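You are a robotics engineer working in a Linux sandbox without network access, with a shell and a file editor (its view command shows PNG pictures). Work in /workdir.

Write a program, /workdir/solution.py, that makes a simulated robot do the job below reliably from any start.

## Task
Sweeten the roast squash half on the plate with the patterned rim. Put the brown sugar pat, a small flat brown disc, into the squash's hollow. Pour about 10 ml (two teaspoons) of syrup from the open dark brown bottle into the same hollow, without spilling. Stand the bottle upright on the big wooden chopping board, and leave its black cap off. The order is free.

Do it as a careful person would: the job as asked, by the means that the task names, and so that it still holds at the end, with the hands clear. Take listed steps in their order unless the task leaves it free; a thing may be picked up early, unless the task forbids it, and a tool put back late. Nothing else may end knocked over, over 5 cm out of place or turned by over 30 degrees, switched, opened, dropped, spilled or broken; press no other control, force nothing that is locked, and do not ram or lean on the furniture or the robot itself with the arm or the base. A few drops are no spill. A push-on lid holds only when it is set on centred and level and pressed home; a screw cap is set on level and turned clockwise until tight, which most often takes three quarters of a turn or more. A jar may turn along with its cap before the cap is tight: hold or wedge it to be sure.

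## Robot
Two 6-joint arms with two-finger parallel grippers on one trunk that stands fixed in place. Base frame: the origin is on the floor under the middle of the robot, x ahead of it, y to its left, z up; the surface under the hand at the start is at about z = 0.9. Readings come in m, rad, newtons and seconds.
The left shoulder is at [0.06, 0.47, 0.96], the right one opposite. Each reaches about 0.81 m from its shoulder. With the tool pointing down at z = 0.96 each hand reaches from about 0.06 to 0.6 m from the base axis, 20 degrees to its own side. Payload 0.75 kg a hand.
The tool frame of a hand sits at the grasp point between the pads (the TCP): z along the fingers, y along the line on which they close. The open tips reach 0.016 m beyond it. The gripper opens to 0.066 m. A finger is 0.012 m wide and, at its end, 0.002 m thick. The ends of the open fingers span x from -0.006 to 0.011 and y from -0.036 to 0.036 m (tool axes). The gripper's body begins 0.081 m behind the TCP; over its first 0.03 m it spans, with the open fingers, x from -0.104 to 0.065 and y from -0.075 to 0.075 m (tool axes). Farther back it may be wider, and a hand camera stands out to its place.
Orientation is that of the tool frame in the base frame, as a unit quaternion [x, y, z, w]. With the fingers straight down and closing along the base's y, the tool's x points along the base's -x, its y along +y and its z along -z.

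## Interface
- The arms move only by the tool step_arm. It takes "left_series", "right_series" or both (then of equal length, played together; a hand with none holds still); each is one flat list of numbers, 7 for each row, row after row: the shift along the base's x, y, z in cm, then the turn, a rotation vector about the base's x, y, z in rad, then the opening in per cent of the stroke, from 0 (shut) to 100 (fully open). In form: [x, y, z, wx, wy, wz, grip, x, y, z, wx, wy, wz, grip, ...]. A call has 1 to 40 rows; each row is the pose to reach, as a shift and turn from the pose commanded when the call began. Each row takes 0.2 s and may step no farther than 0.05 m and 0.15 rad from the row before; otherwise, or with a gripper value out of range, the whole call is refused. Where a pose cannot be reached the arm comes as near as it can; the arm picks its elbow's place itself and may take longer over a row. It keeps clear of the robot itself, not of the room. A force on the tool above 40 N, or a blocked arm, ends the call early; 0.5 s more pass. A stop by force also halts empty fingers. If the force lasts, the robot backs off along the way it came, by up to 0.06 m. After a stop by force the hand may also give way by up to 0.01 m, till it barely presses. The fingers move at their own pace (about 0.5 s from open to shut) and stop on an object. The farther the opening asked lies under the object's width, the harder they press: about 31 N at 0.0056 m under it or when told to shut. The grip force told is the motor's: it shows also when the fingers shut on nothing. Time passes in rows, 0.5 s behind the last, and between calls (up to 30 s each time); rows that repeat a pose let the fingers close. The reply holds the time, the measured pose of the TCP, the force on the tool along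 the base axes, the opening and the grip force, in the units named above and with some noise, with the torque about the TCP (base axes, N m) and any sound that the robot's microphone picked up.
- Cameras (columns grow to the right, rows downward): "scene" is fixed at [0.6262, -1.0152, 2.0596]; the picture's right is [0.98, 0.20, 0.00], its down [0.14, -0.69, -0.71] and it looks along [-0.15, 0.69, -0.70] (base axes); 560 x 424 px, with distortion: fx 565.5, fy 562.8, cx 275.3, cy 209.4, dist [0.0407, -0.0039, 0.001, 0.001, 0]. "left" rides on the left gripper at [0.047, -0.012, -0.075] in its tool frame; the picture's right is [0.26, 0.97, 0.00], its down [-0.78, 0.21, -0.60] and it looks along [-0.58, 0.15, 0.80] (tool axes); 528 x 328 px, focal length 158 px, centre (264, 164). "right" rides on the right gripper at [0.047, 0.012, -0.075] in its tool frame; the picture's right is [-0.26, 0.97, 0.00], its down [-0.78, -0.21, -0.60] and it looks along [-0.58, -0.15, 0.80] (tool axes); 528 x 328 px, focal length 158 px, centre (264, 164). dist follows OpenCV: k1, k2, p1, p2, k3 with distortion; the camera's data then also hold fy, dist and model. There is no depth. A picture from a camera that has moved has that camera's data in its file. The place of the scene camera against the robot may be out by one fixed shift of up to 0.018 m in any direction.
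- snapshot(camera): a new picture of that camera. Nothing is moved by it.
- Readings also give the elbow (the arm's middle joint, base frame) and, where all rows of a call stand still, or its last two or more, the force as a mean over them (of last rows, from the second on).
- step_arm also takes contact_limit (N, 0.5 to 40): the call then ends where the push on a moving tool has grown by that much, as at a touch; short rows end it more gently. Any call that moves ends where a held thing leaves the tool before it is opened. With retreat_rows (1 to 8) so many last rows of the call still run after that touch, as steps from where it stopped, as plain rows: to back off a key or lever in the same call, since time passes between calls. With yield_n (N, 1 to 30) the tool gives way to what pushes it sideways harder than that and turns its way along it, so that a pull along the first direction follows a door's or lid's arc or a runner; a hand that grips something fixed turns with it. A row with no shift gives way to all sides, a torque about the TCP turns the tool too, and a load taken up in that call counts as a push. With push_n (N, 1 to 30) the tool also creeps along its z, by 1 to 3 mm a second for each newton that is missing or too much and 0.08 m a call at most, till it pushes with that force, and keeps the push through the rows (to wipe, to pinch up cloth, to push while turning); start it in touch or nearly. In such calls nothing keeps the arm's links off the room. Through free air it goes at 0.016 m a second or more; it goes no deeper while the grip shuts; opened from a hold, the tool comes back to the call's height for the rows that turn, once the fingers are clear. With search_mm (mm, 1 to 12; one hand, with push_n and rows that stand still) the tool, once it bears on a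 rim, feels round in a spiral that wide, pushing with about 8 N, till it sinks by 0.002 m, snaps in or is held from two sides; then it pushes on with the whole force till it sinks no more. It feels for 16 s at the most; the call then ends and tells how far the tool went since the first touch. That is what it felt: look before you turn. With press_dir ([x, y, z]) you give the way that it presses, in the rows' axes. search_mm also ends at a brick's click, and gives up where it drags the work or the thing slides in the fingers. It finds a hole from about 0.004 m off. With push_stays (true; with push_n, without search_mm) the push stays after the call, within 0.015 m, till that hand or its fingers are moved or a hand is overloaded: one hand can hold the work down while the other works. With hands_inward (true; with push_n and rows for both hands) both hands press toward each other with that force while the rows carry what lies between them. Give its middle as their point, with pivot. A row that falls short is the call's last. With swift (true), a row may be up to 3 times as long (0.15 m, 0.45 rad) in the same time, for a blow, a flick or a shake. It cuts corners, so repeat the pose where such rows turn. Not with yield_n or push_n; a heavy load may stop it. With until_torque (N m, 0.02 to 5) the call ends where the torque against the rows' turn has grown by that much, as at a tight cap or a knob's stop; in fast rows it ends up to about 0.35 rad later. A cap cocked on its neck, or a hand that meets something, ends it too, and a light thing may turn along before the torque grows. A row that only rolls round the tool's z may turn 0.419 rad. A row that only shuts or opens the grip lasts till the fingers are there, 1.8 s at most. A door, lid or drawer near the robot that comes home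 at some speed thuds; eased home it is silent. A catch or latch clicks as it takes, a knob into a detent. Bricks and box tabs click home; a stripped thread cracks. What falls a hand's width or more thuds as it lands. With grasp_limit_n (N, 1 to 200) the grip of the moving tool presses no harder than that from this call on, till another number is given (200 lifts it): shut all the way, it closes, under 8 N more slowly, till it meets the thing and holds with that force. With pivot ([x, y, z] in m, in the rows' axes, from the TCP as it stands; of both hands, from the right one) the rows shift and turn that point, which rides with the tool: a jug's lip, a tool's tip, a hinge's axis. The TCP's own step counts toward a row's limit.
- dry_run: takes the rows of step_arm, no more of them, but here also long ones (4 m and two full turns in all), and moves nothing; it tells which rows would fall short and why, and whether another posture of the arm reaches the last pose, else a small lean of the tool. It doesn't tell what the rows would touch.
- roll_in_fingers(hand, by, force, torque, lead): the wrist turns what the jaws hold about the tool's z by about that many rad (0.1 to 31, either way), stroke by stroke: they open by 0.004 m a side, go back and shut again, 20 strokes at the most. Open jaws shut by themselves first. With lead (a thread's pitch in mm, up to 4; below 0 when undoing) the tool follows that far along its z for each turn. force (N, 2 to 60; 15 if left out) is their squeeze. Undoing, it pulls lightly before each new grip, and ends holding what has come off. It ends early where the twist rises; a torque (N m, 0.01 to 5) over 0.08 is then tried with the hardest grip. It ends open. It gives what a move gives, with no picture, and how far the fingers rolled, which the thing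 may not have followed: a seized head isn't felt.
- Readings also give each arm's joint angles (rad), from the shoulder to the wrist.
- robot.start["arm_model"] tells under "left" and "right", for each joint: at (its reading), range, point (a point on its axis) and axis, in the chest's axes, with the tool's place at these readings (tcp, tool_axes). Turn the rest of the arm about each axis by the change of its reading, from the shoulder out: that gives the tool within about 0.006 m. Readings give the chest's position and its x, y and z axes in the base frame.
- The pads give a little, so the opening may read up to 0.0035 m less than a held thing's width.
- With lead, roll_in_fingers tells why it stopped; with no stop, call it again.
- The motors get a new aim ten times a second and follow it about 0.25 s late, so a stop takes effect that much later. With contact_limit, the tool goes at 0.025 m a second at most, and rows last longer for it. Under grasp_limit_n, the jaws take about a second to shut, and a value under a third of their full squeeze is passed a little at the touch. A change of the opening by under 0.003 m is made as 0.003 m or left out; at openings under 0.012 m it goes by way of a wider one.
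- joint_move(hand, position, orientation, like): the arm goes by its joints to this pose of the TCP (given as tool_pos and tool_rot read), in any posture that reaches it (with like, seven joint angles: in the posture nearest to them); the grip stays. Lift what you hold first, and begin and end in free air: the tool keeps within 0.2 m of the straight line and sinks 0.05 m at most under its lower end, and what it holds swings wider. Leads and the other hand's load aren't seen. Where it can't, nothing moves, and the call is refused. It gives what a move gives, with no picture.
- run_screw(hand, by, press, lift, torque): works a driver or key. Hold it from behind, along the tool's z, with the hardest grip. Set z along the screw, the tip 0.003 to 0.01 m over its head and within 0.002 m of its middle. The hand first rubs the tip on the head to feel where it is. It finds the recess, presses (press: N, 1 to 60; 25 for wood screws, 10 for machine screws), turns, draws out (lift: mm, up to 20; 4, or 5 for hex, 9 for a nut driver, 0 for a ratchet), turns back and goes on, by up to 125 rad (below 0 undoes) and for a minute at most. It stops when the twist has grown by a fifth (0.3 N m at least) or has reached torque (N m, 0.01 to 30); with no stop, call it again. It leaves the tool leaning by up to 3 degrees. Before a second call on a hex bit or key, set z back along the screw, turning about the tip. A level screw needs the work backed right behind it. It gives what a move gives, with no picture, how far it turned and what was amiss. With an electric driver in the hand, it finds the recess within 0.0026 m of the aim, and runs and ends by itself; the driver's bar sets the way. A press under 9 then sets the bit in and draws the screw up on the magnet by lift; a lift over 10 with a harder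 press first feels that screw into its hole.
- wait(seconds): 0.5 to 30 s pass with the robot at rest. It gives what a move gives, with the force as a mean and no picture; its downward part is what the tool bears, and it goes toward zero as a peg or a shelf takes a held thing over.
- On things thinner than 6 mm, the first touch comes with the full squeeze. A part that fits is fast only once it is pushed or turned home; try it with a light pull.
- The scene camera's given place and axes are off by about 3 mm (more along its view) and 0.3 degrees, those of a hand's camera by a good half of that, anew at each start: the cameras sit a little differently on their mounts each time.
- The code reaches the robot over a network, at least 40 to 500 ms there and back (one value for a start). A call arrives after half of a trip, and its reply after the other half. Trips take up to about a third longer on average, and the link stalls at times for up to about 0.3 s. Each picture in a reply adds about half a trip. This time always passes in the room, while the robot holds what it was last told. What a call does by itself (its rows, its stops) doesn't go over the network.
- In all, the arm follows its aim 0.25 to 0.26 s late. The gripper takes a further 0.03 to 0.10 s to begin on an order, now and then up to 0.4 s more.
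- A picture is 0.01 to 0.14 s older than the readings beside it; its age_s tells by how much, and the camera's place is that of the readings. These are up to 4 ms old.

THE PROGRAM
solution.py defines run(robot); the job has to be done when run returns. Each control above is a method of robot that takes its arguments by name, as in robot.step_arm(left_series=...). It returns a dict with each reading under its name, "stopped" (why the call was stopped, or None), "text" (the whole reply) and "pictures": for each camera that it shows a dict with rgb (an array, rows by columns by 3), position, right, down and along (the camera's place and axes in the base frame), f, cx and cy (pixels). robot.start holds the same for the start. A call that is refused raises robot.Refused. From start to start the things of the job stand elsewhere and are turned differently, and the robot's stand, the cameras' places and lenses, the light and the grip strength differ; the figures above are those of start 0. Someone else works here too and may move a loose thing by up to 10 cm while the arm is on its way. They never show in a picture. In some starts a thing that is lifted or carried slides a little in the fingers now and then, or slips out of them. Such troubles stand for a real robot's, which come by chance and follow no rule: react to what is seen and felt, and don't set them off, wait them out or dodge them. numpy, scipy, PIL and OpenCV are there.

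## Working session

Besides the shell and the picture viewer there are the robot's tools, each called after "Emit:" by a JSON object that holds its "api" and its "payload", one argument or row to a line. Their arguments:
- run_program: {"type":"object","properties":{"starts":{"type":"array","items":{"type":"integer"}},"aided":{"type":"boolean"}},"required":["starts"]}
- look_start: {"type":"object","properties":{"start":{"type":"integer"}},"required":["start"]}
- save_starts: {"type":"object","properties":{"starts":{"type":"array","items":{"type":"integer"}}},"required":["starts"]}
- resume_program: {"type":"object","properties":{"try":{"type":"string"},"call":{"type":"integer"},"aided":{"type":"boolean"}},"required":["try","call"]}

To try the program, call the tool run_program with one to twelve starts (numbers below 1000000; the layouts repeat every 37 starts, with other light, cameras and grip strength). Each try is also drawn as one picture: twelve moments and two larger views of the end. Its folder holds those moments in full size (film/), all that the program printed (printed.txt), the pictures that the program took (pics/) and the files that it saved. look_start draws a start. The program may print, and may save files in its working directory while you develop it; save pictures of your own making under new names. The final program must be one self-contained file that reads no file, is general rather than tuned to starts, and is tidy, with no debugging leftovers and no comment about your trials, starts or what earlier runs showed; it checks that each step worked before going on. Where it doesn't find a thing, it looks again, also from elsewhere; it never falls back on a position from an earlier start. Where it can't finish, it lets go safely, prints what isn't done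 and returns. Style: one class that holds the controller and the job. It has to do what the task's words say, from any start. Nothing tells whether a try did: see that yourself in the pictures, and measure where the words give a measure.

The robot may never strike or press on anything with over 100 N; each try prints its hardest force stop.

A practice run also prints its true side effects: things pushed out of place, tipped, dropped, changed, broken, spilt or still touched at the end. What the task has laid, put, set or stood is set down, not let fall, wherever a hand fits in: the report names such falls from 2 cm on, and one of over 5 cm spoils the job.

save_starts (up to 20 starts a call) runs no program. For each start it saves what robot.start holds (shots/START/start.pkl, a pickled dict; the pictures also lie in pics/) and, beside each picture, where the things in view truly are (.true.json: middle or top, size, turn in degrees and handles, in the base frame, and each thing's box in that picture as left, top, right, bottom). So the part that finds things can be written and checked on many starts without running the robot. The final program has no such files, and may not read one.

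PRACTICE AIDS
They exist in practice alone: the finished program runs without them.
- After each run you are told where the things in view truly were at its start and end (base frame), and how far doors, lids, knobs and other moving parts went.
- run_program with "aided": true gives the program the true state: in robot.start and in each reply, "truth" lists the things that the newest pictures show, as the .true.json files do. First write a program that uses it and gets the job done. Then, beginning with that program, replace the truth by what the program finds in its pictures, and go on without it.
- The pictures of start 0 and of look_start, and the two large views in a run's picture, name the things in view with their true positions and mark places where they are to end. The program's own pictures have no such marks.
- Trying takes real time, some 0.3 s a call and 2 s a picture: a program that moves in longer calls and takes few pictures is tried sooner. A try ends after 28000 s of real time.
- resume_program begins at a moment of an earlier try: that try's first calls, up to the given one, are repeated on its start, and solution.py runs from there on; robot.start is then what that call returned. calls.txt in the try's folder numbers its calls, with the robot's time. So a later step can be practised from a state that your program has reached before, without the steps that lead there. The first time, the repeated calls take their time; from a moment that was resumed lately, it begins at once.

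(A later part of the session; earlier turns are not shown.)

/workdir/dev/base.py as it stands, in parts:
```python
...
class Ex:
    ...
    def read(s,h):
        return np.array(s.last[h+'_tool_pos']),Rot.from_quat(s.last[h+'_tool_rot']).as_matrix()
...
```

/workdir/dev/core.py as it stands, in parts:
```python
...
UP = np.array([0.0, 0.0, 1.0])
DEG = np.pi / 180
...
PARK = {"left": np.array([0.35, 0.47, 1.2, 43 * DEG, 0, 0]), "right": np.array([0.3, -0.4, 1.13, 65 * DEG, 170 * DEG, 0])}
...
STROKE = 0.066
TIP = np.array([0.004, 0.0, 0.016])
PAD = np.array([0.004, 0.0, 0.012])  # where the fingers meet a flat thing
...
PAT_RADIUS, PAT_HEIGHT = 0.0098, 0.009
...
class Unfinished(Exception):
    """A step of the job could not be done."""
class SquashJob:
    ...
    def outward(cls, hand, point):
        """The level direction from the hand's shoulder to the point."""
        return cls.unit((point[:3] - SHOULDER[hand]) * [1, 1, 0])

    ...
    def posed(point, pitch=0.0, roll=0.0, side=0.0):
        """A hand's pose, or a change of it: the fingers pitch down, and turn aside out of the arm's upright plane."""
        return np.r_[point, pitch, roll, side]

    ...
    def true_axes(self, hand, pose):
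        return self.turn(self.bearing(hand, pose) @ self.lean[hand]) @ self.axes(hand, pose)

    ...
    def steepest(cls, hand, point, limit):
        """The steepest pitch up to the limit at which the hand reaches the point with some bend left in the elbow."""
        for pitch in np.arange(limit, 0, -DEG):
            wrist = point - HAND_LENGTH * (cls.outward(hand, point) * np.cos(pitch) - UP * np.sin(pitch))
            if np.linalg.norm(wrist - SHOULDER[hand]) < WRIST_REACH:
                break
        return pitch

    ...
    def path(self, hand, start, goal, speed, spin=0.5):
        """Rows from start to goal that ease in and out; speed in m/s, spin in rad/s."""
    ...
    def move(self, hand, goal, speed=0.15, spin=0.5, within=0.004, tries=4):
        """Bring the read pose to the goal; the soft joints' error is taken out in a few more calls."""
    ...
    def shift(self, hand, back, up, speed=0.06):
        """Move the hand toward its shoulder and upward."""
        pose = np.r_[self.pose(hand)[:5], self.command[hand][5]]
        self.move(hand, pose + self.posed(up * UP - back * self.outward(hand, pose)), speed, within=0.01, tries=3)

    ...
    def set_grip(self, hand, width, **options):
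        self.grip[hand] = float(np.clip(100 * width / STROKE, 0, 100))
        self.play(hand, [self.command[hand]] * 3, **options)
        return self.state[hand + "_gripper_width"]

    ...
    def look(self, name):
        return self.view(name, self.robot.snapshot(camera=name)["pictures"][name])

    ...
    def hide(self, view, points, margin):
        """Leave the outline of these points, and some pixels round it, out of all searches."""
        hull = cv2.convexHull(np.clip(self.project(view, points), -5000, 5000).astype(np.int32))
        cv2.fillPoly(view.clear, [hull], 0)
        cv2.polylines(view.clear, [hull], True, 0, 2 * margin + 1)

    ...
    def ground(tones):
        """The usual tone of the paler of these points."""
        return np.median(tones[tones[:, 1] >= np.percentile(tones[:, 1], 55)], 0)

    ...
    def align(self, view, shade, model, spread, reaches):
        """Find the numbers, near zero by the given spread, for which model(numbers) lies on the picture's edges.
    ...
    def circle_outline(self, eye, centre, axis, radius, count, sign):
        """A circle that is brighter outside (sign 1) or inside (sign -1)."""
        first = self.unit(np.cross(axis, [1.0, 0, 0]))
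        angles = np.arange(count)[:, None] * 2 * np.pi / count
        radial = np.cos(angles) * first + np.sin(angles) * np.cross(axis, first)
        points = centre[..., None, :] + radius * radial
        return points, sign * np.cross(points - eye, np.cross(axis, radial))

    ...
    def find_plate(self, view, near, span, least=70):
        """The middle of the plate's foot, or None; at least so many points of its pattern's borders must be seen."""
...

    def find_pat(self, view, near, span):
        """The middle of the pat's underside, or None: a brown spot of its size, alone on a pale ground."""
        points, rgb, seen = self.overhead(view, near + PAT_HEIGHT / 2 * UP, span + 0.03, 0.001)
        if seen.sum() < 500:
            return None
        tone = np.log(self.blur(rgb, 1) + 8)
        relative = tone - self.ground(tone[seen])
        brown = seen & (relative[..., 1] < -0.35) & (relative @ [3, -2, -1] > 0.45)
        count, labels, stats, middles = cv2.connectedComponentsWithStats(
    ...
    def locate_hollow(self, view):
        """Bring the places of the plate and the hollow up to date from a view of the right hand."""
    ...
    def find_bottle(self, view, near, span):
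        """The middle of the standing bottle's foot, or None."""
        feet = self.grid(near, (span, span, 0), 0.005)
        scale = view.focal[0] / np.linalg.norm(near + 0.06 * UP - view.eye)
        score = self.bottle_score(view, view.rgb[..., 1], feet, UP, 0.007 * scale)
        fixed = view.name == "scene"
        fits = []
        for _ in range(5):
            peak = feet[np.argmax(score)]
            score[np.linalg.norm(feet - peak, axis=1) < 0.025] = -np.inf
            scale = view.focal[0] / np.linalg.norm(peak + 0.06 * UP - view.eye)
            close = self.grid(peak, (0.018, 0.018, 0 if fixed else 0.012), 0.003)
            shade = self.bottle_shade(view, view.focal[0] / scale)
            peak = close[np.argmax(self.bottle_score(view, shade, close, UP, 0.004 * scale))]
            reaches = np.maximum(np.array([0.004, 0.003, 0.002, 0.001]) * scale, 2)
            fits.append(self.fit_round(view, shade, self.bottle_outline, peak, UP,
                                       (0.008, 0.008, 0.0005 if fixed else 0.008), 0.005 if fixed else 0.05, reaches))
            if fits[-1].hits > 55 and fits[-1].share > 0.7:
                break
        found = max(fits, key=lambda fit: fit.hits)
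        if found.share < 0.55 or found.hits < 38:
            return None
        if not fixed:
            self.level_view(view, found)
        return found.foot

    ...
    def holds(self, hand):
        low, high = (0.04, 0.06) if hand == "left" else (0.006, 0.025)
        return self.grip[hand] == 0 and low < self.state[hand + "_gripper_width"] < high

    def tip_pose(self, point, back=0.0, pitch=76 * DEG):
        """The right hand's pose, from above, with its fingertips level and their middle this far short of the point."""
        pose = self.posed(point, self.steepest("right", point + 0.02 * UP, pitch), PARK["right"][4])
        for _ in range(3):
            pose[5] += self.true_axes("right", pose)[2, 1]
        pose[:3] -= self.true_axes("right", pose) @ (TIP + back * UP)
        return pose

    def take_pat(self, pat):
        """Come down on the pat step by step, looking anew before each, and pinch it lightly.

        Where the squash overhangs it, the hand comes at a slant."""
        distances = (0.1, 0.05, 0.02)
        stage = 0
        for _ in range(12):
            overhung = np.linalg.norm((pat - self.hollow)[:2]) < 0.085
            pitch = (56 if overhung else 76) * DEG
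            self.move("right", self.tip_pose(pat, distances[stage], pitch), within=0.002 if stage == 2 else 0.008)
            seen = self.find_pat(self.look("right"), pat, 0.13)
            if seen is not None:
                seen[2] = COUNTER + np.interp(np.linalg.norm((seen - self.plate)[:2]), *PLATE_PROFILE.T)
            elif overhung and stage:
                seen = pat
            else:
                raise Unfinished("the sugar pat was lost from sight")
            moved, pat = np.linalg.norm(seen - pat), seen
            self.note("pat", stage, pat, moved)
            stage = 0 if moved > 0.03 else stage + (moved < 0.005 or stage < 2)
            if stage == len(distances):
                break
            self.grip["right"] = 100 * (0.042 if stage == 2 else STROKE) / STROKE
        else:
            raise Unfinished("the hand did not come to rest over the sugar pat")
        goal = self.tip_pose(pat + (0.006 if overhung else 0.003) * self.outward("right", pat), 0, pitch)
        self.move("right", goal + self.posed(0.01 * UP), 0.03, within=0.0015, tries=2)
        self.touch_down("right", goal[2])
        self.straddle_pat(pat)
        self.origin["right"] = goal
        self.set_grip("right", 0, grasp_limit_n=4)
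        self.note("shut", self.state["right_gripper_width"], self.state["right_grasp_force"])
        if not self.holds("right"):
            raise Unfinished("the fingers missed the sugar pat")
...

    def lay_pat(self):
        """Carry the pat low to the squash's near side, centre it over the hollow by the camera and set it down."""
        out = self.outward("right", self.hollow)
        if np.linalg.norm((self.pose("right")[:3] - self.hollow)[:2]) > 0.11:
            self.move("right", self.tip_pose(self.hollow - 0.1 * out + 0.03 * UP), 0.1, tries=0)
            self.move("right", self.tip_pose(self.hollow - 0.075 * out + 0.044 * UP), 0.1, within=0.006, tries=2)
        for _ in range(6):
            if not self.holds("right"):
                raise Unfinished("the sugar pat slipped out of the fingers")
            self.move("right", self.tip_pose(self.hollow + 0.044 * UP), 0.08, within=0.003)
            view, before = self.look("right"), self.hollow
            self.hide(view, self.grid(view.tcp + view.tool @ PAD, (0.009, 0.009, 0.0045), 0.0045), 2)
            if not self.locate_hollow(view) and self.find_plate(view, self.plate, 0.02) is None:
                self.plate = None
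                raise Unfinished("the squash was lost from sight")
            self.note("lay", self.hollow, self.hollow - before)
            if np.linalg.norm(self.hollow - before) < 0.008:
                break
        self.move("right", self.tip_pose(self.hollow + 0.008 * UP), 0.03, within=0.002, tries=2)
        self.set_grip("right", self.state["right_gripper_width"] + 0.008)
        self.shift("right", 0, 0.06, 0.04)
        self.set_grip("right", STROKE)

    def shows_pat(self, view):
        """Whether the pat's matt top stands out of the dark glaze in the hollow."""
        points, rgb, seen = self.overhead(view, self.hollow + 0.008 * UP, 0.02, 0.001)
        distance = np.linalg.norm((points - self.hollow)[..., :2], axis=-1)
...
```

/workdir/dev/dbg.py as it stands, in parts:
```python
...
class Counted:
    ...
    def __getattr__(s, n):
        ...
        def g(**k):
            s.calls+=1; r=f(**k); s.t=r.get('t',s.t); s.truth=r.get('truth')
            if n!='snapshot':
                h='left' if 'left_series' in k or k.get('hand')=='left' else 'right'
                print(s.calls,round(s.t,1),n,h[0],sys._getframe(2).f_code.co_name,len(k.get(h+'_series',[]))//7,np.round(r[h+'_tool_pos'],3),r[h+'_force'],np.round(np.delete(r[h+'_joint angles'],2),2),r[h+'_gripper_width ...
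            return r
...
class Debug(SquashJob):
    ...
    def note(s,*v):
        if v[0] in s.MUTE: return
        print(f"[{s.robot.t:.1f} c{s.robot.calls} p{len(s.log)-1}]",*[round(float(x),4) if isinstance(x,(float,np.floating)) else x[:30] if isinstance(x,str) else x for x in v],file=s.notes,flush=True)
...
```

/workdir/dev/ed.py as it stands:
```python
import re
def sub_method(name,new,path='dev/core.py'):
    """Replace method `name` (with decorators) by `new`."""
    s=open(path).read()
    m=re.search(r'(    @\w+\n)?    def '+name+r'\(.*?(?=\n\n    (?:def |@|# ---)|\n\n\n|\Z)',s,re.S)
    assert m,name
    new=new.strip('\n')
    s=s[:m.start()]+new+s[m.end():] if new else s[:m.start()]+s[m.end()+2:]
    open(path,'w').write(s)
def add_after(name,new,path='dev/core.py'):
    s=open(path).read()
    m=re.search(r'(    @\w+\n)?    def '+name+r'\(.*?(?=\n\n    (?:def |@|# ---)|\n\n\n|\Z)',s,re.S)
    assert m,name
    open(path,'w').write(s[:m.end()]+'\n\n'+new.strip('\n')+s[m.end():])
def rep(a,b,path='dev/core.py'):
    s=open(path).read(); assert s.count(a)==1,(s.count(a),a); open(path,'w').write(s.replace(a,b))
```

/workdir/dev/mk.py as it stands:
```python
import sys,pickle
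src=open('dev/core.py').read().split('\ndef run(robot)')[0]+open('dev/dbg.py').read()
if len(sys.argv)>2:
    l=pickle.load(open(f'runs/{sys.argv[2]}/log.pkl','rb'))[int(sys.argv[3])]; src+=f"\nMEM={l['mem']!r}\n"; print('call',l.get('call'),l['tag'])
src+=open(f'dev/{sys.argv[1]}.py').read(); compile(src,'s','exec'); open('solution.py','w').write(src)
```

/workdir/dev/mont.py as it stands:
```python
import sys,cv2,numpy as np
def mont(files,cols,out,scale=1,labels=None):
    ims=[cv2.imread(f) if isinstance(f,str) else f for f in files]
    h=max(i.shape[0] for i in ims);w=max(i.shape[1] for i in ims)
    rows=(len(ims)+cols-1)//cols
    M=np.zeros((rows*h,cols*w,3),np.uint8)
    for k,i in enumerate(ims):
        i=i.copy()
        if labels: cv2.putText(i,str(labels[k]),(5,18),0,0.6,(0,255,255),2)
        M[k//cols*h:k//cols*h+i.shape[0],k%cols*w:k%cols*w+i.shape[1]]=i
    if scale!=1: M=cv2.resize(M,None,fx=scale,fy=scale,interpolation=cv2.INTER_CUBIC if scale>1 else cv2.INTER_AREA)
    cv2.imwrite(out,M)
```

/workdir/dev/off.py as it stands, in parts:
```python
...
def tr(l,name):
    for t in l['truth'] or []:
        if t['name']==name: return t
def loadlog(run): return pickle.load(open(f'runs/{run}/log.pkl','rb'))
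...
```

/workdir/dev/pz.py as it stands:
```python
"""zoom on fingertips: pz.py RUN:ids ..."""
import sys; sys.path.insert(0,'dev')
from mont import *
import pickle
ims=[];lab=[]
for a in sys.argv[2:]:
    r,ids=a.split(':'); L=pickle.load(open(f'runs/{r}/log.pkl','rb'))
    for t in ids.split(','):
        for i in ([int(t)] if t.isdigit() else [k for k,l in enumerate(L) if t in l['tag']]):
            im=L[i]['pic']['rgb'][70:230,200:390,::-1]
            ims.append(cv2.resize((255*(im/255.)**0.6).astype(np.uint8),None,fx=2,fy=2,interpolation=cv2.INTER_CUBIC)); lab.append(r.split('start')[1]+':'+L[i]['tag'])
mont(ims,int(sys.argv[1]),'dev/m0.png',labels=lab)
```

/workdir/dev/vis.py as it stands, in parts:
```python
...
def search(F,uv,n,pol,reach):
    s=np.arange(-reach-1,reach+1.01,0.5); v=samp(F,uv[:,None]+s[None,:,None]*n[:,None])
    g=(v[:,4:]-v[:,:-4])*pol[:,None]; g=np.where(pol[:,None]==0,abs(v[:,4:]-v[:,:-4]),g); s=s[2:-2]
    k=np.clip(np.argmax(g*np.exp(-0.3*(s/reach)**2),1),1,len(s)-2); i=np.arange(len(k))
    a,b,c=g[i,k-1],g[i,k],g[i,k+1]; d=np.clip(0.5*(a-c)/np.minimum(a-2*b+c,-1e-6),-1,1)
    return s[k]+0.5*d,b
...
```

```bash
cd /workdir; grep -v -E "plate|hollow \[" runs/032_start19/notes.txt | cut -c1-130 | head -60; python3 - <<'E'
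import sys; sys.path.insert(0,'dev')
from off import *
L=loadlog('032_start19')
for l in L:
    t=tr(l,'brown sugar pat'); print(l['tag'],l['call'],t and (t['centre'],t.get('tilt')),l['last']['right_gripper_width'],np.round(l['last']['right_tool_pos'],3))
E
python3 dev/pz.py 4 032_start19:straddle,lay,watch
```

```text
[80.4 c11 p4] pat 0 [ 0.3989 -0.1016  0.907 ] 0.0295
[82.2 c13 p5] pat 1 [ 0.3973 -0.1046  0.907 ] 0.0033
[84.0 c15 p6] pat 2 [ 0.3972 -0.1033  0.907 ] 0.0013
[90.3 c19 p6] touch stopped in row 5 (right hand): 0.9257 0.9254 0.9177 [-6.3, -5.2, -3.7]
[92.0 c20 p6] touch stopped in row 4 (right hand): 0.9254 0.9257 0.9177 [-3.9, -3.9, -2.0]
[93.9 c21 p6] touch stopped in row 6 (right hand): 0.9257 0.9258 0.9177 [-5.5, -5.4, -2.9]
[95.8 c22 p6] touch stopped in row 5 (right hand): 0.9258 0.926 0.9177 [-4.0, -2.7, -2.9]
[97.8 c23 p6] touch stopped in row 6 (right hand): 0.926 0.9261 0.9177 [-2.4, -2.1, -1.7]
[99.8 c24 p6] touch stopped in row 6 (right hand): 0.9261 0.9261 0.9177 [-2.2, -2.4, -2.4]
[101.7 c25 p6] touch stopped in row 5 (right hand): 0.9261 0.9263 0.9177 [-0.3, -0.8, -1.5]
[103.3 c26 p6] touch stopped in row 4 (right hand): 0.9263 0.9262 0.9177 [-1.2, -1.7, -1.7]
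[107.9 c29 p7] shut 0.0181 1.9
[110.1 c30 p7] TROUBLE add_pat ['stopped in row 4 (right hand): the held thing left the tool; the commanded pose is now the measur
[131.3 c40 p8] patspot 1.0988
[144.1 c46 p10] pat 0 [ 0.4012 -0.1033  0.907 ] 0.0298
[147.1 c49 p11] pat 1 [ 0.399  -0.1052  0.907 ] 0.0029
[152.3 c54 p12] pat 2 [ 0.3989 -0.1045  0.907 ] 0.0007
[158.5 c58 p12] touch stopped in row 5 (right hand): 0.9284 0.9276 0.9177 [-1.2, -0.4, -2.0]
[159.7 c59 p12] touch stopped in row 2 (right hand): 0.9276 0.9264 0.9177 [-4.4, -5.0, -3.0]
[161.7 c60 p12] touch stopped in row 5 (right hand): 0.9264 0.9266 0.9177 [-6.1, -5.8, -3.0]
[163.3 c61 p12] touch stopped in row 4 (right hand): 0.9266 0.9269 0.9177 [-2.9, -3.0, -2.6]
[164.6 c62 p12] touch stopped in row 2 (right hand): 0.9269 0.927 0.9177 [-4.6, -2.7, -1.8]
[165.9 c63 p12] touch stopped in row 2 (right hand): 0.927 0.9271 0.9177 [-3.5, -3.0, -1.8]
[167.8 c64 p12] touch stopped in row 5 (right hand): 0.9271 0.9271 0.9177 [-6.6, -4.5, -3.3]
[169.8 c65 p12] touch stopped in row 6 (right hand): 0.9271 0.9272 0.9177 [-3.3, -2.9, -2.2]
[175.7 c68 p13] shut 0.0 0.1
[175.7 c68 p13] TROUBLE add_pat ['the fingers missed the sugar pat']
[197.5 c78 p14] patspot 1.0542
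[210.3 c84 p16] pat 0 [ 0.4004 -0.1036  0.907 ] 0.0311
[213.1 c87 p17] pat 0 [ 0.4001 -0.106   0.907 ] 0.0024
[216.1 c90 p18] pat 1 [ 0.3991 -0.1043  0.907 ] 0.0019
[221.3 c95 p19] pat 2 [ 0.399  -0.1044  0.907 ] 0.0001
[227.0 c98 p19] touch stopped in row 8 (right hand): 0.9272 0.9233 0.9177 [-3.1, -4.2, -2.4]
[228.4 c99 p19] touch stopped in row 3 (right hand): 0.9233 0.9234 0.9177 [-1.4, -2.2, 0.8]
[233.0 c102 p20] shut 0.0184 3.5
[239.8 c107 p21] lay [ 0.4102 -0.0516  0.9183] [ 0.0012 -0.0033 -0.0005]
[256.5 c117 p22] patspot 1.8727
0seek 4 ([0.398, -0.105, 0.912], 0) 0.0659 [ 0.302 -0.399  1.121]
1seek 5 ([0.398, -0.105, 0.912], 0) 0.0659 [ 0.302 -0.399  1.121]
2seek 7 ([0.398, -0.105, 0.912], 0) 0.0659 [ 0.365 -0.387  1.184]
3find_squash 9 ([0.398, -0.105, 0.912], 0) 0.0659 [ 0.341 -0.14   1.088]
4take_pat 11 ([0.398, -0.105, 0.912], 0) 0.0659 [ 0.379 -0.142  0.987]
5take_pat 13 ([0.398, -0.105, 0.912], 0) 0.0659 [ 0.382 -0.136  0.965]
6take_pat 15 ([0.398, -0.105, 0.912], 0) 0.054 [ 0.385 -0.126  0.934]
7straddle_pat 28 ([0.398, -0.105, 0.912], 0) 0.0421 [ 0.396 -0.11   0.926]
8watch_hollow 40 ([0.4, -0.106, 0.912], 0) 0.0659 [ 0.363 -0.101  0.986]
9seek 44 ([0.4, -0.106, 0.912], 0) 0.0659 [ 0.298 -0.401  1.138]
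10take_pat 46 ([0.4, -0.106, 0.912], 0) 0.0659 [ 0.384 -0.149  0.99 ]
11take_pat 49 ([0.4, -0.106, 0.912], 0) 0.0659 [ 0.379 -0.137  0.958]
12take_pat 54 ([0.4, -0.106, 0.912], 0) 0.0421 [ 0.387 -0.125  0.933]
13straddle_pat 67 ([0.4, -0.106, 0.912], 0) 0.0421 [ 0.396 -0.111  0.927]
14watch_hollow 78 ([0.4, -0.105, 0.912], 0) 0.0659 [ 0.357 -0.101  0.984]
15seek 82 ([0.4, -0.105, 0.912], 0) 0.0659 [ 0.296 -0.402  1.142]
16take_pat 84 ([0.4, -0.105, 0.912], 0) 0.0659 [ 0.386 -0.146  0.988]
17take_pat 87 ([0.4, -0.105, 0.912], 0) 0.0659 [ 0.363 -0.163  0.998]
18take_pat 90 ([0.4, -0.105, 0.912], 0) 0.0659 [ 0.377 -0.142  0.96 ]
19take_pat 95 ([0.4, -0.105, 0.912], 0) 0.0421 [ 0.387 -0.124  0.934]
20straddle_pat 101 ([0.4, -0.105, 0.912], 0) 0.0421 [ 0.398 -0.109  0.923]
21lay_pat 107 ([0.403, -0.055, 0.963], 20) 0.0184 [ 0.405 -0.055  0.976]
22watch_hollow 117 ([0.405, -0.058, 0.925], 23) 0.0659 [ 0.362 -0.104  0.992]
```

View /workdir/dev/m0.png

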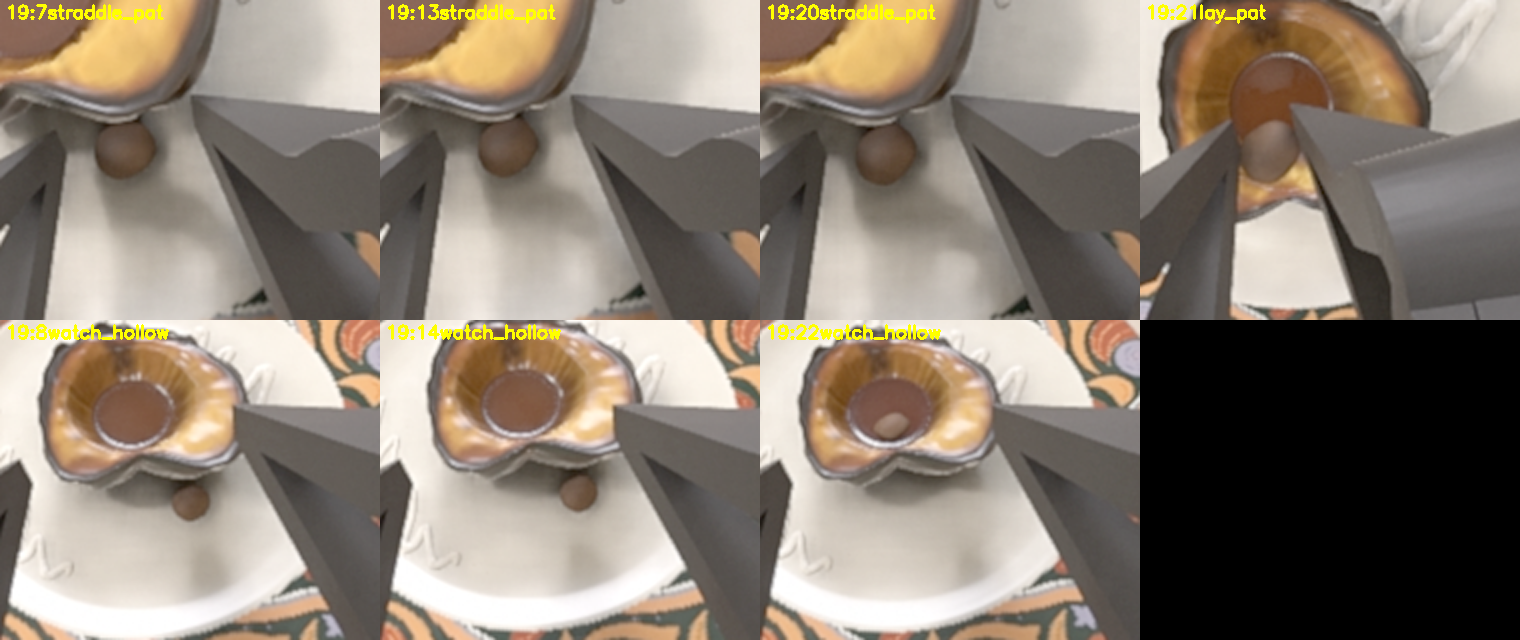

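```bash
cd /workdir; python3 - <<'E'
import sys; sys.path.insert(0,'dev')
from off import *
import glob
for d in sorted(glob.glob('runs/02[0-9]_*')+glob.glob('runs/030*')):
    try: L=loadlog(d[5:])
    except: continue
    out=[]
    for l in L:
        if any(k in l['tag'] for k in('lay_pat','watch_hollow')) and l['truth']:
            t=tr(l,'brown sugar pat'); h=[x for x in l['truth'] if x['name'].startswith('squash')]
            if t and h:
                h=h[0]; h=np.array(h.get('top') or h.get('centre')); out.append((l['tag'],np.round((t['centre']-h)*1000).astype(int).tolist(),t.get('tilt')))
    if out: print(d,out[:5])
print(tr(L[0],'brown sugar pat')); print([x for x in L[0]['truth'] if x['name'].startswith('squash')])
E
tail -14 runs/032_start19/moves.txt | cut -c1-130
```

```text
runs/028_start0 [('0watch_hollow', [1, 1, 4], 0)]
runs/029_start12 [('8lay_pat', [-1, 14, 41], 1), ('11lay_pat', [-2, 16, 46], 2), ('14lay_pat', [-2, 15, 46], 2), ('17watch_hollow', [-1, 6, 5], 8), ('26watch_hollow', [-1, 6, 5], 8)]
runs/029_start13 [('8lay_pat', [6, -2, 49], 2), ('9lay_pat', [-1, 0, 48], 2), ('10watch_hollow', [-1, -4, 4], 0), ('21watch_hollow', [-1, -4, 4], 0)]
runs/029_start19 [('9watch_hollow', [-12, -55, -7], 0), ('12watch_hollow', [-12, -55, -7], 0), ('15watch_hollow', [-12, -55, -7], 0), ('18watch_hollow', [-12, -55, -7], 0), ('30watch_hollow', [-12, -55, -7], 0)]
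runs/029_start3 [('8lay_pat', [-2, 9, 54], 2), ('9lay_pat', [3, 3, 55], 1), ('10watch_hollow', [3, 2, 4], 0), ('19watch_hollow', [3, 2, 4], 0), ('52watch_hollow', [3, 5, 5], 5)]
runs/029_start5 [('8lay_pat', [1, 4, 47], 1), ('9watch_hollow', [0, 0, 4], 0), ('19watch_hollow', [0, 0, 4], 0)]
runs/030_start12 [('11lay_pat', [-4, 13, 42], 1), ('12lay_pat', [-1, -2, 45], 1), ('13watch_hollow', [-2, -2, 4], 0), ('14watch_hollow', [-2, -2, 4], 0), ('15watch_hollow', [-2, -2, 4], 0)]
runs/030_start19 [('13lay_pat', [-1, 1, 44], 0), ('14watch_hollow', [-2, -3, 4], 0), ('23watch_hollow', [-2, -3, 4], 0)]
runs/030_start3 [('11lay_pat', [-4, 5, 49], 8), ('12watch_hollow', [-3, -1, 4], 0), ('21watch_hollow', [-3, -1, 4], 0)]
{'name': 'brown sugar pat', 'centre': [0.259, -0.376, 0.905], 'size': [0.021, 0.018, 0.009], 'yaw': -138.0, 'tilt': 0, 'foot_top_z': [0.9, 0.909]}
[{'name': 'squash', 'top': [0.41, -0.15, 0.919], 'size': [0.032, 0.032], 'yaw': -90.0}]
102 233.0 step_arm r set_grip 3 [ 0.398 -0.109  0.924] [-3.9, -3.4, -0.4] [0.75 0.23 1.87 0.35 0.49 2.61] 0.0184 
103 235.2 step_arm r move 7 [ 0.373 -0.134  0.959] [11.8, 11.5, -3.2] [0.75 0.07 1.95 0.3  0.57 2.65] 0.0184 
104 237.7 step_arm r move 8 [ 0.404 -0.059  0.987] [-12.5, -16.0, -6.2] [0.86 0.46 1.19 0.05 1.24 2.93] 0.0184 
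105 238.7 step_arm r nudge 1 [ 0.404 -0.057  0.98 ] [-9.7, -11.3, -1.9] [0.86 0.47 1.18 0.05 1.23 2.93] 0.0184 
106 239.8 step_arm r nudge 1 [ 0.405 -0.055  0.976] [-13.4, -16.8, -4.7] [0.86 0.48 1.18 0.05 1.24 2.93] 0.0184 
108 243.0 step_arm r move 8 [ 0.408 -0.057  0.947] [2.7, 3.3, 7.1] [0.86 0.5  1.26 0.02 1.13 2.95] 0.0184 
109 244.0 step_arm r nudge 1 [ 0.406 -0.058  0.94 ] [3.7, 2.9, 6.8] [0.86 0.5  1.28 0.02 1.11 2.95] 0.0184 
110 246.0 step_arm r set_grip 3 [ 0.406 -0.058  0.94 ] [0.9, 2.3, 0.6] [0.86 0.5  1.28 0.02 1.11 2.95] 0.0265 
111 248.8 step_arm r move 10 [ 0.406 -0.058  0.981] [-4.8, -6.3, -7.6] [0.87 0.5  1.13 0.02 1.29 2.95] 0.0265 
112 249.9 step_arm r nudge 1 [ 0.405 -0.059  0.989] [6.5, 8.7, -3.1] [0.87 0.49 1.12 0.02 1.31 2.96] 0.0265 
113 250.9 step_arm r nudge 1 [ 0.406 -0.058  0.998] [8.7, 11.0, -1.3] [0.87 0.48 1.12 0.02 1.3  2.96] 0.0265 
114 252.5 step_arm r set_grip 3 [ 0.406 -0.058  0.999] [5.1, 7.3, -3.4] [0.87 0.47 1.12 0.02 1.3  2.96] 0.0659 
115 255.5 step_arm r move 10 [ 0.364 -0.102  0.996] [10.2, 12.3, -0.9] [ 0.88 -0.02  2.12 -0.02  0.06  2.98] 0.0659 
116 256.5 step_arm r nudge 1 [ 0.362 -0.104  0.992] [8.7, 8.9, 0.1] [ 0.88 -0.02  2.14 -0.05  0.05  3.02] 0.0659 
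```

```bash
cd /workdir; cat > dev/e33.py <<'E'
import sys; sys.path.insert(0,'dev')
from ed import *
add_after('find_pat','''
    def find_held_pat(self, view):
        """Where the pat's middle is in the right tool frame, as seen against a pale ground."""
        def edge(numbers):
            middle = view.tcp + view.tool @ (PAD + [numbers[0], 0, 0])
            return self.circle_outline(view.eye, middle, UP, PAT_RADIUS + numbers[1], 48, 1)

        (along, size), share, hits = self.align(view, view.rgb[..., 2], edge, [0.004, 0.001], (10, 6, 4, 2))
        self.note("heldpat", along, size, share, hits)
        return PAD + [along * (share > 0.5), 0, 0]
''')
sub_method('tip_pose','''
    def tip_pose(self, point, tip=TIP, pitch=76 * DEG):
        """The right hand's pose, from above and with level fingertips, that puts its tip (tool frame) at the point."""
        pose = self.posed(point, self.steepest("right", point + 0.02 * UP, pitch), PARK["right"][4])
        for _ in range(3):
            pose[5] += self.true_axes("right", pose)[2, 1]
        pose[:3] -= self.true_axes("right", pose) @ tip
        return pose
''')
rep("self.tip_pose(pat, distances[stage], pitch)","self.tip_pose(pat, TIP + distances[stage] * UP, pitch)")
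rep('* self.outward("right", pat), 0, pitch)','* self.outward("right", pat), TIP, pitch)')
sub_method('lay_pat','''
    def lay_pat(self):
        """Carry the pat low to the squash's near side, centre it over the hollow by the camera and set it down."""
        out = self.outward("right", self.hollow)
        near = np.linalg.norm((self.pose("right")[:3] - self.hollow)[:2]) < 0.085
        self.move("right", self.tip_pose(self.hollow - 0.09 * out + (0.044 if near else 0.03) * UP), 0.1, tries=0)
        pat = self.find_held_pat(self.look("right"))
        self.move("right", self.tip_pose(self.hollow - 0.075 * out + 0.044 * UP), 0.1, within=0.006, tries=2)
        for height in (0.048, 0.048, 0.048, 0.024, 0.024):
            if not self.holds("right"):
                raise Unfinished("the sugar pat slipped out of the fingers")
            self.move("right", self.tip_pose(self.hollow + height * UP, pat), 0.06, within=0.003)
            view, before = self.look("right"), self.hollow
            self.hide(view, self.circle_outline(view.eye, view.tcp + view.tool @ pat, UP, 1.1 * PAT_RADIUS, 12, 1)[0], 2)
            if not self.locate_hollow(view) and self.find_plate(view, self.plate, 0.02) is None:
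                self.plate = None
                raise Unfinished("the squash was lost from sight")
            self.note("lay", self.hollow, self.hollow - before)
            if np.linalg.norm(self.hollow - before) < 0.008:
                break
        self.move("right", self.tip_pose(self.hollow + 0.012 * UP, pat), 0.03, within=0.0015, tries=3)
        self.look("right")
        self.set_grip("right", self.state["right_gripper_width"] + 0.008)
        self.shift("right", 0, 0.06, 0.04)
        self.set_grip("right", STROKE)
'''.replace("for height in (0.048, 0.048, 0.048, 0.024, 0.024):","for _ in range(5):").replace("height * UP, pat), 0.06","0.048 * UP, pat), 0.06"))
E
python3 dev/e33.py; python3 dev/mk.py full; cat >> dev/rp.py <<'E'
    P=[(l['tag'],np.round((np.array(t['centre'])-h[0]['top'])*1000).astype(int).tolist(),t.get('tilt')) for l in L for t,h in [(tr(l,'brown sugar pat'),[x for x in l['truth'] or [] if x['name']=='squash'])] if t and h and ('lay_pat' in l['tag'] or 'watch_h' in l['tag'])]
    print('  pat',[p[1:] for p in P[1:6]],'held',g('heldpat'),'straddle',len(g('straddle')))
    M=open(d+'/moves.txt').read().splitlines(); F=[(np.linalg.norm(eval(re.search(r'\[[-\d., ]+,[-\d., ]+\]',m).group(0))),m.split()[0]+m.split()[3]) for m in M]
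    print('  maxforce',[(int(f),c) for f,c in sorted(F)[-2:]],'stops',[m.split()[0]+' '+m.split('stopped')[1][:70] for m in M if 'stopped' in m and 'touch' not in m and 'contact' not in m and not m.rstrip().endswith('hand):')][:4])
E
sed -i "s/r\['stopped'\] or ''/'' if 'contact_limit' in k else r['stopped'] or ''/" dev/dbg.py; python3 dev/mk.py full
```

```text
(no output)
```

Emit:
{"api": "run_program", "payload": {
  "starts": [1,2,4,6,7,8],
  "aided": true
}}

```text
start 1: the program ran to its end; ended at 407 s after 331 calls; force stops 0; side effects: none; picture: runs/033_start1/film.png
truly, at the start (base frame, m): brown sugar pat middle [0.285, -0.331, 0.905], turned -13.0 degrees; squash top [0.41, -0.1, 0.919], turned -90.0 degrees; maple syrup bottle middle [0.35, 0.217, 0.975], turned 178.0 degrees; roast squash half middle [0.406, -0.107, 0.927], turned -90.0 degrees; butcher block board middle [0.774, 0.433, 0.919], turned -90.0 degrees; patterned plate middle [0.41, -0.1, 0.913], turned -90.0 degrees; syrup bottle cap middle [0.45, 0.25, 0.909], turned -90.0 degrees; steel vanilla cup middle [0.615, 0.182, 0.953], turned -90.0 degrees; cinnamon stick middle [0.603, 0.337, 0.942], turned -148.0 degrees
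truly, at the end (base frame, m): brown sugar pat middle [0.297, -0.331, 0.905], turned 0.0 degrees; squash top [0.41, -0.1, 0.919], turned -90.0 degrees; maple syrup bottle middle [0.7, 0.468, 1.013], turned -141.0 degrees; roast squash half middle [0.406, -0.107, 0.927], turned -90.0 degrees; butcher block board middle [0.774, 0.433, 0.919], turned -90.0 degrees; spice grater middle [0.577, 0.525, 0.947], turned -93.0 degrees; syrup bottle cap middle [0.45, 0.25, 0.909], turned -90.0 degrees; cinnamon stick middle [0.603, 0.337, 0.942], turned -148.0 degrees; patterned plate middle [0.41, -0.1, 0.913], turned -90.0 degrees
truly, parts that move: top baking cabinet drawer slides from 0 (shut) to 475 (open) mm: 0 at the start, 0 to 0 on the way, 0 at the end; dial turns from 0 (shut) to 355 (open) degrees: 0 at the start, 0 to 0 on the way, 0 at the end; mill crank turns from 0 (shut) to 360 (open) degrees: 0 at the start, 0 to 0 on the way, 0 at the end; pepper mill plunger slides from 0 (shut) to 16 (open) mm: -0 at the start, -0 to -0 on the way, -0 at the end
Not done: the sugar pat is not in the hollow (the fingers missed the sugar pat).

start 2: the program ran to its end; ended at 349 s after 229 calls; force stops 0; side effects: none; picture: runs/033_start2/film.png
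truly, at the start (base frame, m): brown sugar pat middle [0.28, -0.336, 0.905], turned 69.0 degrees; squash top [0.41, -0.05, 0.919], turned -90.0 degrees; maple syrup bottle middle [0.484, 0.22, 0.975], turned -1.0 degrees; roast squash half middle [0.406, -0.057, 0.927], turned -90.0 degrees; butcher block board middle [0.774, 0.483, 0.919], turned -90.0 degrees; patterned plate middle [0.41, -0.05, 0.913], turned -90.0 degrees; syrup bottle cap middle [0.45, 0.3, 0.909], turned -90.0 degrees; top baking cabinet drawer middle [0.477, -0.42, 0.779], slid to 0.0 (shut 0.0, open 0.475); steel vanilla cup middle [0.615, 0.232, 0.953], turned -90.0 degrees
truly, at the end (base frame, m): squash top [0.408, -0.05, 0.919], turned -90.0 degrees; maple syrup bottle middle [0.69, 0.506, 1.013], turned 32.0 degrees; roast squash half middle [0.404, -0.057, 0.927], turned -90.0 degrees; butcher block board middle [0.774, 0.483, 0.919], turned -90.0 degrees; syrup bottle cap middle [0.45, 0.3, 0.909], turned -90.0 degrees; spice grater middle [0.576, 0.575, 0.947], turned -93.0 degrees; cinnamon stick middle [0.603, 0.387, 0.942], turned -148.0 degrees; steel vanilla cup middle [0.615, 0.232, 0.953], turned -90.0 degrees; patterned plate middle [0.41, -0.05, 0.913], turned -90.0 degrees
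truly, parts that move: top baking cabinet drawer slides from 0 (shut) to 475 (open) mm: 0 at the start, 0 to 0 on the way, 0 at the end; second baking cabinet drawer slides from 0 (shut) to 475 (open) mm: 0 at the start, 0 to 0 on the way, 0 at the end; dial turns from 0 (shut) to 355 (open) degrees: 0 at the start, 0 to 0 on the way, 0 at the end; mill crank turns from 0 (shut) to 360 (open) degrees: 0 at the start, 0 to 0 on the way, 0 at the end; pepper mill plunger slides from 0 (shut) to 16 (open) mm: -0 at the start, -0 to -0 on the way, -0 at the end

start 4: the program ran to its end; ended at 396 s after 321 calls; force stops 0; side effects: none; picture: runs/033_start4/film.png
truly, at the start (base frame, m): brown sugar pat middle [0.359, -0.332, 0.905], turned 38.0 degrees; squash top [0.41, -0.15, 0.919], turned -90.0 degrees; maple syrup bottle middle [0.44, 0.113, 0.975], turned -136.0 degrees; roast squash half middle [0.406, -0.157, 0.927], turned -90.0 degrees; butcher block board middle [0.774, 0.383, 0.919], turned -90.0 degrees; patterned plate middle [0.41, -0.15, 0.913], turned -90.0 degrees; syrup bottle cap middle [0.45, 0.2, 0.909], turned -90.0 degrees; steel vanilla cup middle [0.615, 0.132, 0.953], turned -90.0 degrees; cinnamon stick middle [0.603, 0.287, 0.942], turned -148.0 degrees
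truly, at the end (base frame, m): brown sugar pat middle [0.368, -0.327, 0.905], turned 39.0 degrees; squash top [0.41, -0.15, 0.919], turned -90.0 degrees; maple syrup bottle middle [0.698, 0.427, 1.013], turned -95.0 degrees; roast squash half middle [0.406, -0.157, 0.927], turned -90.0 degrees; butcher block board middle [0.774, 0.383, 0.919], turned -90.0 degrees; spice grater middle [0.576, 0.475, 0.947], turned -93.0 degrees; patterned plate middle [0.41, -0.15, 0.913], turned -90.0 degrees; cinnamon stick middle [0.603, 0.287, 0.942], turned -148.0 degrees; syrup bottle cap middle [0.45, 0.2, 0.909], turned -90.0 degrees
truly, parts that move: top baking cabinet drawer slides from 0 (shut) to 475 (open) mm: 0 at the start, 0 to 0 on the way, 0 at the end; second baking cabinet drawer slides from 0 (shut) to 475 (open) mm: 0 at the start, 0 to 0 on the way, 0 at the end; dial turns from 0 (shut) to 355 (open) degrees: 0 at the start, 0 to 0 on the way, 0 at the end; kitchen scale tare button slides from 0 (shut) to 2 (open) mm: -0 at the start, -0 to -0 on the way, -0 at the end; mill crank turns from 0 (shut) to 360 (open) degrees: 0 at the start, 0 to 0 on the way, 0 at the end; pepper mill plunger slides from 0 (shut) to 16 (open) mm: -0 at the start, -0 to -0 on the way, -0 at the end
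Not done: the sugar pat is not in the hollow (the fingers missed the sugar pat).

start 6: the program ran to its end; ended at 182 s after 166 calls; force stops 0; side effects: none; picture: runs/033_start6/film.png
truly, at the start (base frame, m): brown sugar pat middle [0.357, -0.395, 0.905], turned 6.0 degrees; squash top [0.41, -0.1, 0.919], turned -90.0 degrees; maple syrup bottle middle [0.473, 0.173, 0.975], turned -138.0 degrees; roast squash half middle [0.406, -0.107, 0.927], turned -90.0 degrees; butcher block board middle [0.77, 0.447, 0.919], turned 93.0 degrees; patterned plate middle [0.41, -0.1, 0.913], turned -90.0 degrees; syrup bottle cap middle [0.45, 0.25, 0.909], turned -90.0 degrees; sign card middle [0.601, 0.297, 0.938], turned 92.0 degrees; pepper mill plunger middle [0.572, 0.451, 1.13], slid to -0.0 (shut 0.0, open 0.016); mug middle [0.66, -0.16, 0.947], turned 110.0 degrees; pepper mill barrel middle [0.572, 0.451, 1.064], turned 93.0 degrees
truly, at the end (base frame, m): squash top [0.41, -0.1, 0.919], turned -89.0 degrees; maple syrup bottle middle [0.566, 0.582, 1.013], turned -89.0 degrees; roast squash half middle [0.406, -0.107, 0.927], turned -89.0 degrees; butcher block board middle [0.77, 0.447, 0.919], turned 93.0 degrees; pepper mill plunger middle [0.572, 0.451, 1.13], slid to -0.0 (shut 0.0, open 0.016); pepper mill barrel middle [0.572, 0.451, 1.064], turned 93.0 degrees; mill crank middle [0.618, 0.423, 1.061], turned to 0.0 degrees (shut 0.0, open 360.0); steel pepper mill middle [0.572, 0.451, 0.982], turned 93.0 degrees; mill hatch middle [0.639, 0.431, 1.016], turned to 0.0 degrees (shut 0.0, open 40.0); chrome crank mill middle [0.632, 0.455, 0.995], turned 15.0 degrees; syrup bottle cap middle [0.45, 0.25, 0.909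], turned -90.0 degrees; sign card middle [0.601, 0.297, 0.938], turned 92.0 degrees; patterned plate middle [0.41, -0.1, 0.913], turned -90.0 degrees; cinnamon stick middle [0.567, 0.699, 0.942], turned 87.0 degrees; top baking cabinet drawer middle [0.477, -0.47, 0.779], slid to 0.0 (shut 0.0, open 0.475); cinnamon stick middle [0.586, 0.697, 0.942], turned 92.0 degrees
truly, parts that move: pepper mill plunger slides from 0 (shut) to 16 (open) mm: -0 at the start, -0 to -0 on the way, -0 at the end; mill crank turns from 0 (shut) to 360 (open) degrees: 0 at the start, 0 to 0 on the way, 0 at the end; mill hatch turns from 0 (shut) to 40 (open) degrees: 0 at the start, 0 to 0 on the way, 0 at the end; top baking cabinet drawer slides from 0 (shut) to 475 (open) mm: 0 at the start, 0 to 0 on the way, 0 at the end; dial turns from 0 (shut) to 355 (open) degrees: 0 at the start, 0 to 0 on the way, 0 at the end; kitchen scale tare button slides from 0 (shut) to 2 (open) mm: -0 at the start, -0 to -0 on the way, -0 at the end; kettle switch turns from 0 (shut) to 14 (open) degrees: 0 at the start, 0 to 0 on the way, 0 at the end

start 7: the program ran to its end; ended at 436 s after 314 calls; force stops 0; side effects: none; picture: runs/033_start7/film.png
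truly, at the start (base frame, m): brown sugar pat middle [0.402, -0.37, 0.905], turned 97.0 degrees; squash top [0.41, -0.05, 0.919], turned -90.0 degrees; maple syrup bottle middle [0.444, 0.171, 0.975], turned -58.0 degrees; roast squash half middle [0.406, -0.057, 0.927], turned -90.0 degrees; butcher block board middle [0.774, 0.483, 0.919], turned -90.0 degrees; patterned plate middle [0.41, -0.05, 0.913], turned -90.0 degrees; syrup bottle cap middle [0.45, 0.3, 0.909], turned -90.0 degrees; steel vanilla cup middle [0.615, 0.232, 0.953], turned -90.0 degrees; mug middle [0.66, -0.11, 0.947], turned 110.0 degrees
truly, at the end (base frame, m): squash top [0.41, -0.05, 0.919], turned -90.0 degrees; maple syrup bottle middle [0.7, 0.49, 1.013], turned -19.0 degrees; roast squash half middle [0.406, -0.057, 0.927], turned -90.0 degrees; butcher block board middle [0.774, 0.483, 0.919], turned -90.0 degrees; syrup bottle cap middle [0.45, 0.3, 0.909], turned -90.0 degrees; spice grater middle [0.576, 0.575, 0.947], turned -93.0 degrees; cinnamon stick middle [0.603, 0.387, 0.942], turned -148.0 degrees; steel vanilla cup middle [0.615, 0.232, 0.953], turned -90.0 degrees; patterned plate middle [0.41, -0.05, 0.913], turned -90.0 degrees
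truly, parts that move: top baking cabinet drawer slides from 0 (shut) to 475 (open) mm: 0 at the start, 0 to 0 on the way, 0 at the end; toaster oven door turns from 0 (shut) to 88 (open) degrees: -0 at the start, -0 to -0 on the way, -0 at the end; third baking cabinet drawer slides from 0 (shut) to 475 (open) mm: 0 at the start, 0 to 0 on the way, 0 at the end; dial turns from 0 (shut) to 355 (open) degrees: 0 at the start, 0 to 0 on the way, 0 at the end; mill crank turns from 0 (shut) to 360 (open) degrees: 0 at the start, 0 to 0 on the way, 0 at the end; pepper mill plunger slides from 0 (shut) to 16 (open) mm: -0 at the start, -0 to -0 on the way, -0 at the end

start 8: the program ran to its end; ended at 172 s after 164 calls; force stops 0; side effects: none; picture: runs/033_start8/film.png
truly, at the start (base frame, m): brown sugar pat middle [0.256, -0.288, 0.905], turned -93.0 degrees; squash top [0.41, -0.05, 0.919], turned -90.0 degrees; maple syrup bottle middle [0.348, 0.204, 0.975], turned -71.0 degrees; roast squash half middle [0.406, -0.057, 0.927], turned -90.0 degrees; butcher block board middle [0.774, 0.483, 0.919], turned -90.0 degrees; patterned plate middle [0.41, -0.05, 0.913], turned -90.0 degrees; syrup bottle cap middle [0.45, 0.3, 0.909], turned -90.0 degrees; steel vanilla cup middle [0.615, 0.232, 0.953], turned -90.0 degrees; cinnamon stick middle [0.603, 0.387, 0.942], turned -148.0 degrees; mug middle [0.66, -0.11, 0.947], turned 110.0 degrees
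truly, at the end (base frame, m): squash top [0.409, -0.05, 0.919], turned -90.0 degrees; maple syrup bottle middle [0.688, 0.494, 1.013], turned -27.0 degrees; roast squash half middle [0.405, -0.058, 0.927], turned -90.0 degrees; butcher block board middle [0.774, 0.483, 0.919], turned -90.0 degrees; syrup bottle cap middle [0.45, 0.3, 0.909], turned -90.0 degrees; spice grater middle [0.577, 0.575, 0.947], turned -94.0 degrees; cinnamon stick middle [0.603, 0.387, 0.942], turned -148.0 degrees; steel vanilla cup middle [0.615, 0.232, 0.953], turned -90.0 degrees; patterned plate middle [0.41, -0.05, 0.913], turned -90.0 degrees
truly, parts that move: top baking cabinet drawer slides from 0 (shut) to 475 (open) mm: 0 at the start, 0 to 0 on the way, 0 at the end; dial turns from 0 (shut) to 355 (open) degrees: 0 at the start, 0 to 0 on the way, 0 at the end; mill crank turns from 0 (shut) to 360 (open) degrees: 0 at the start, 0 to 0 on the way, 0 at the end; pepper mill plunger slides from 0 (shut) to 16 (open) mm: -0 at the start, -0 to -0 on the way, -0 at the end
```

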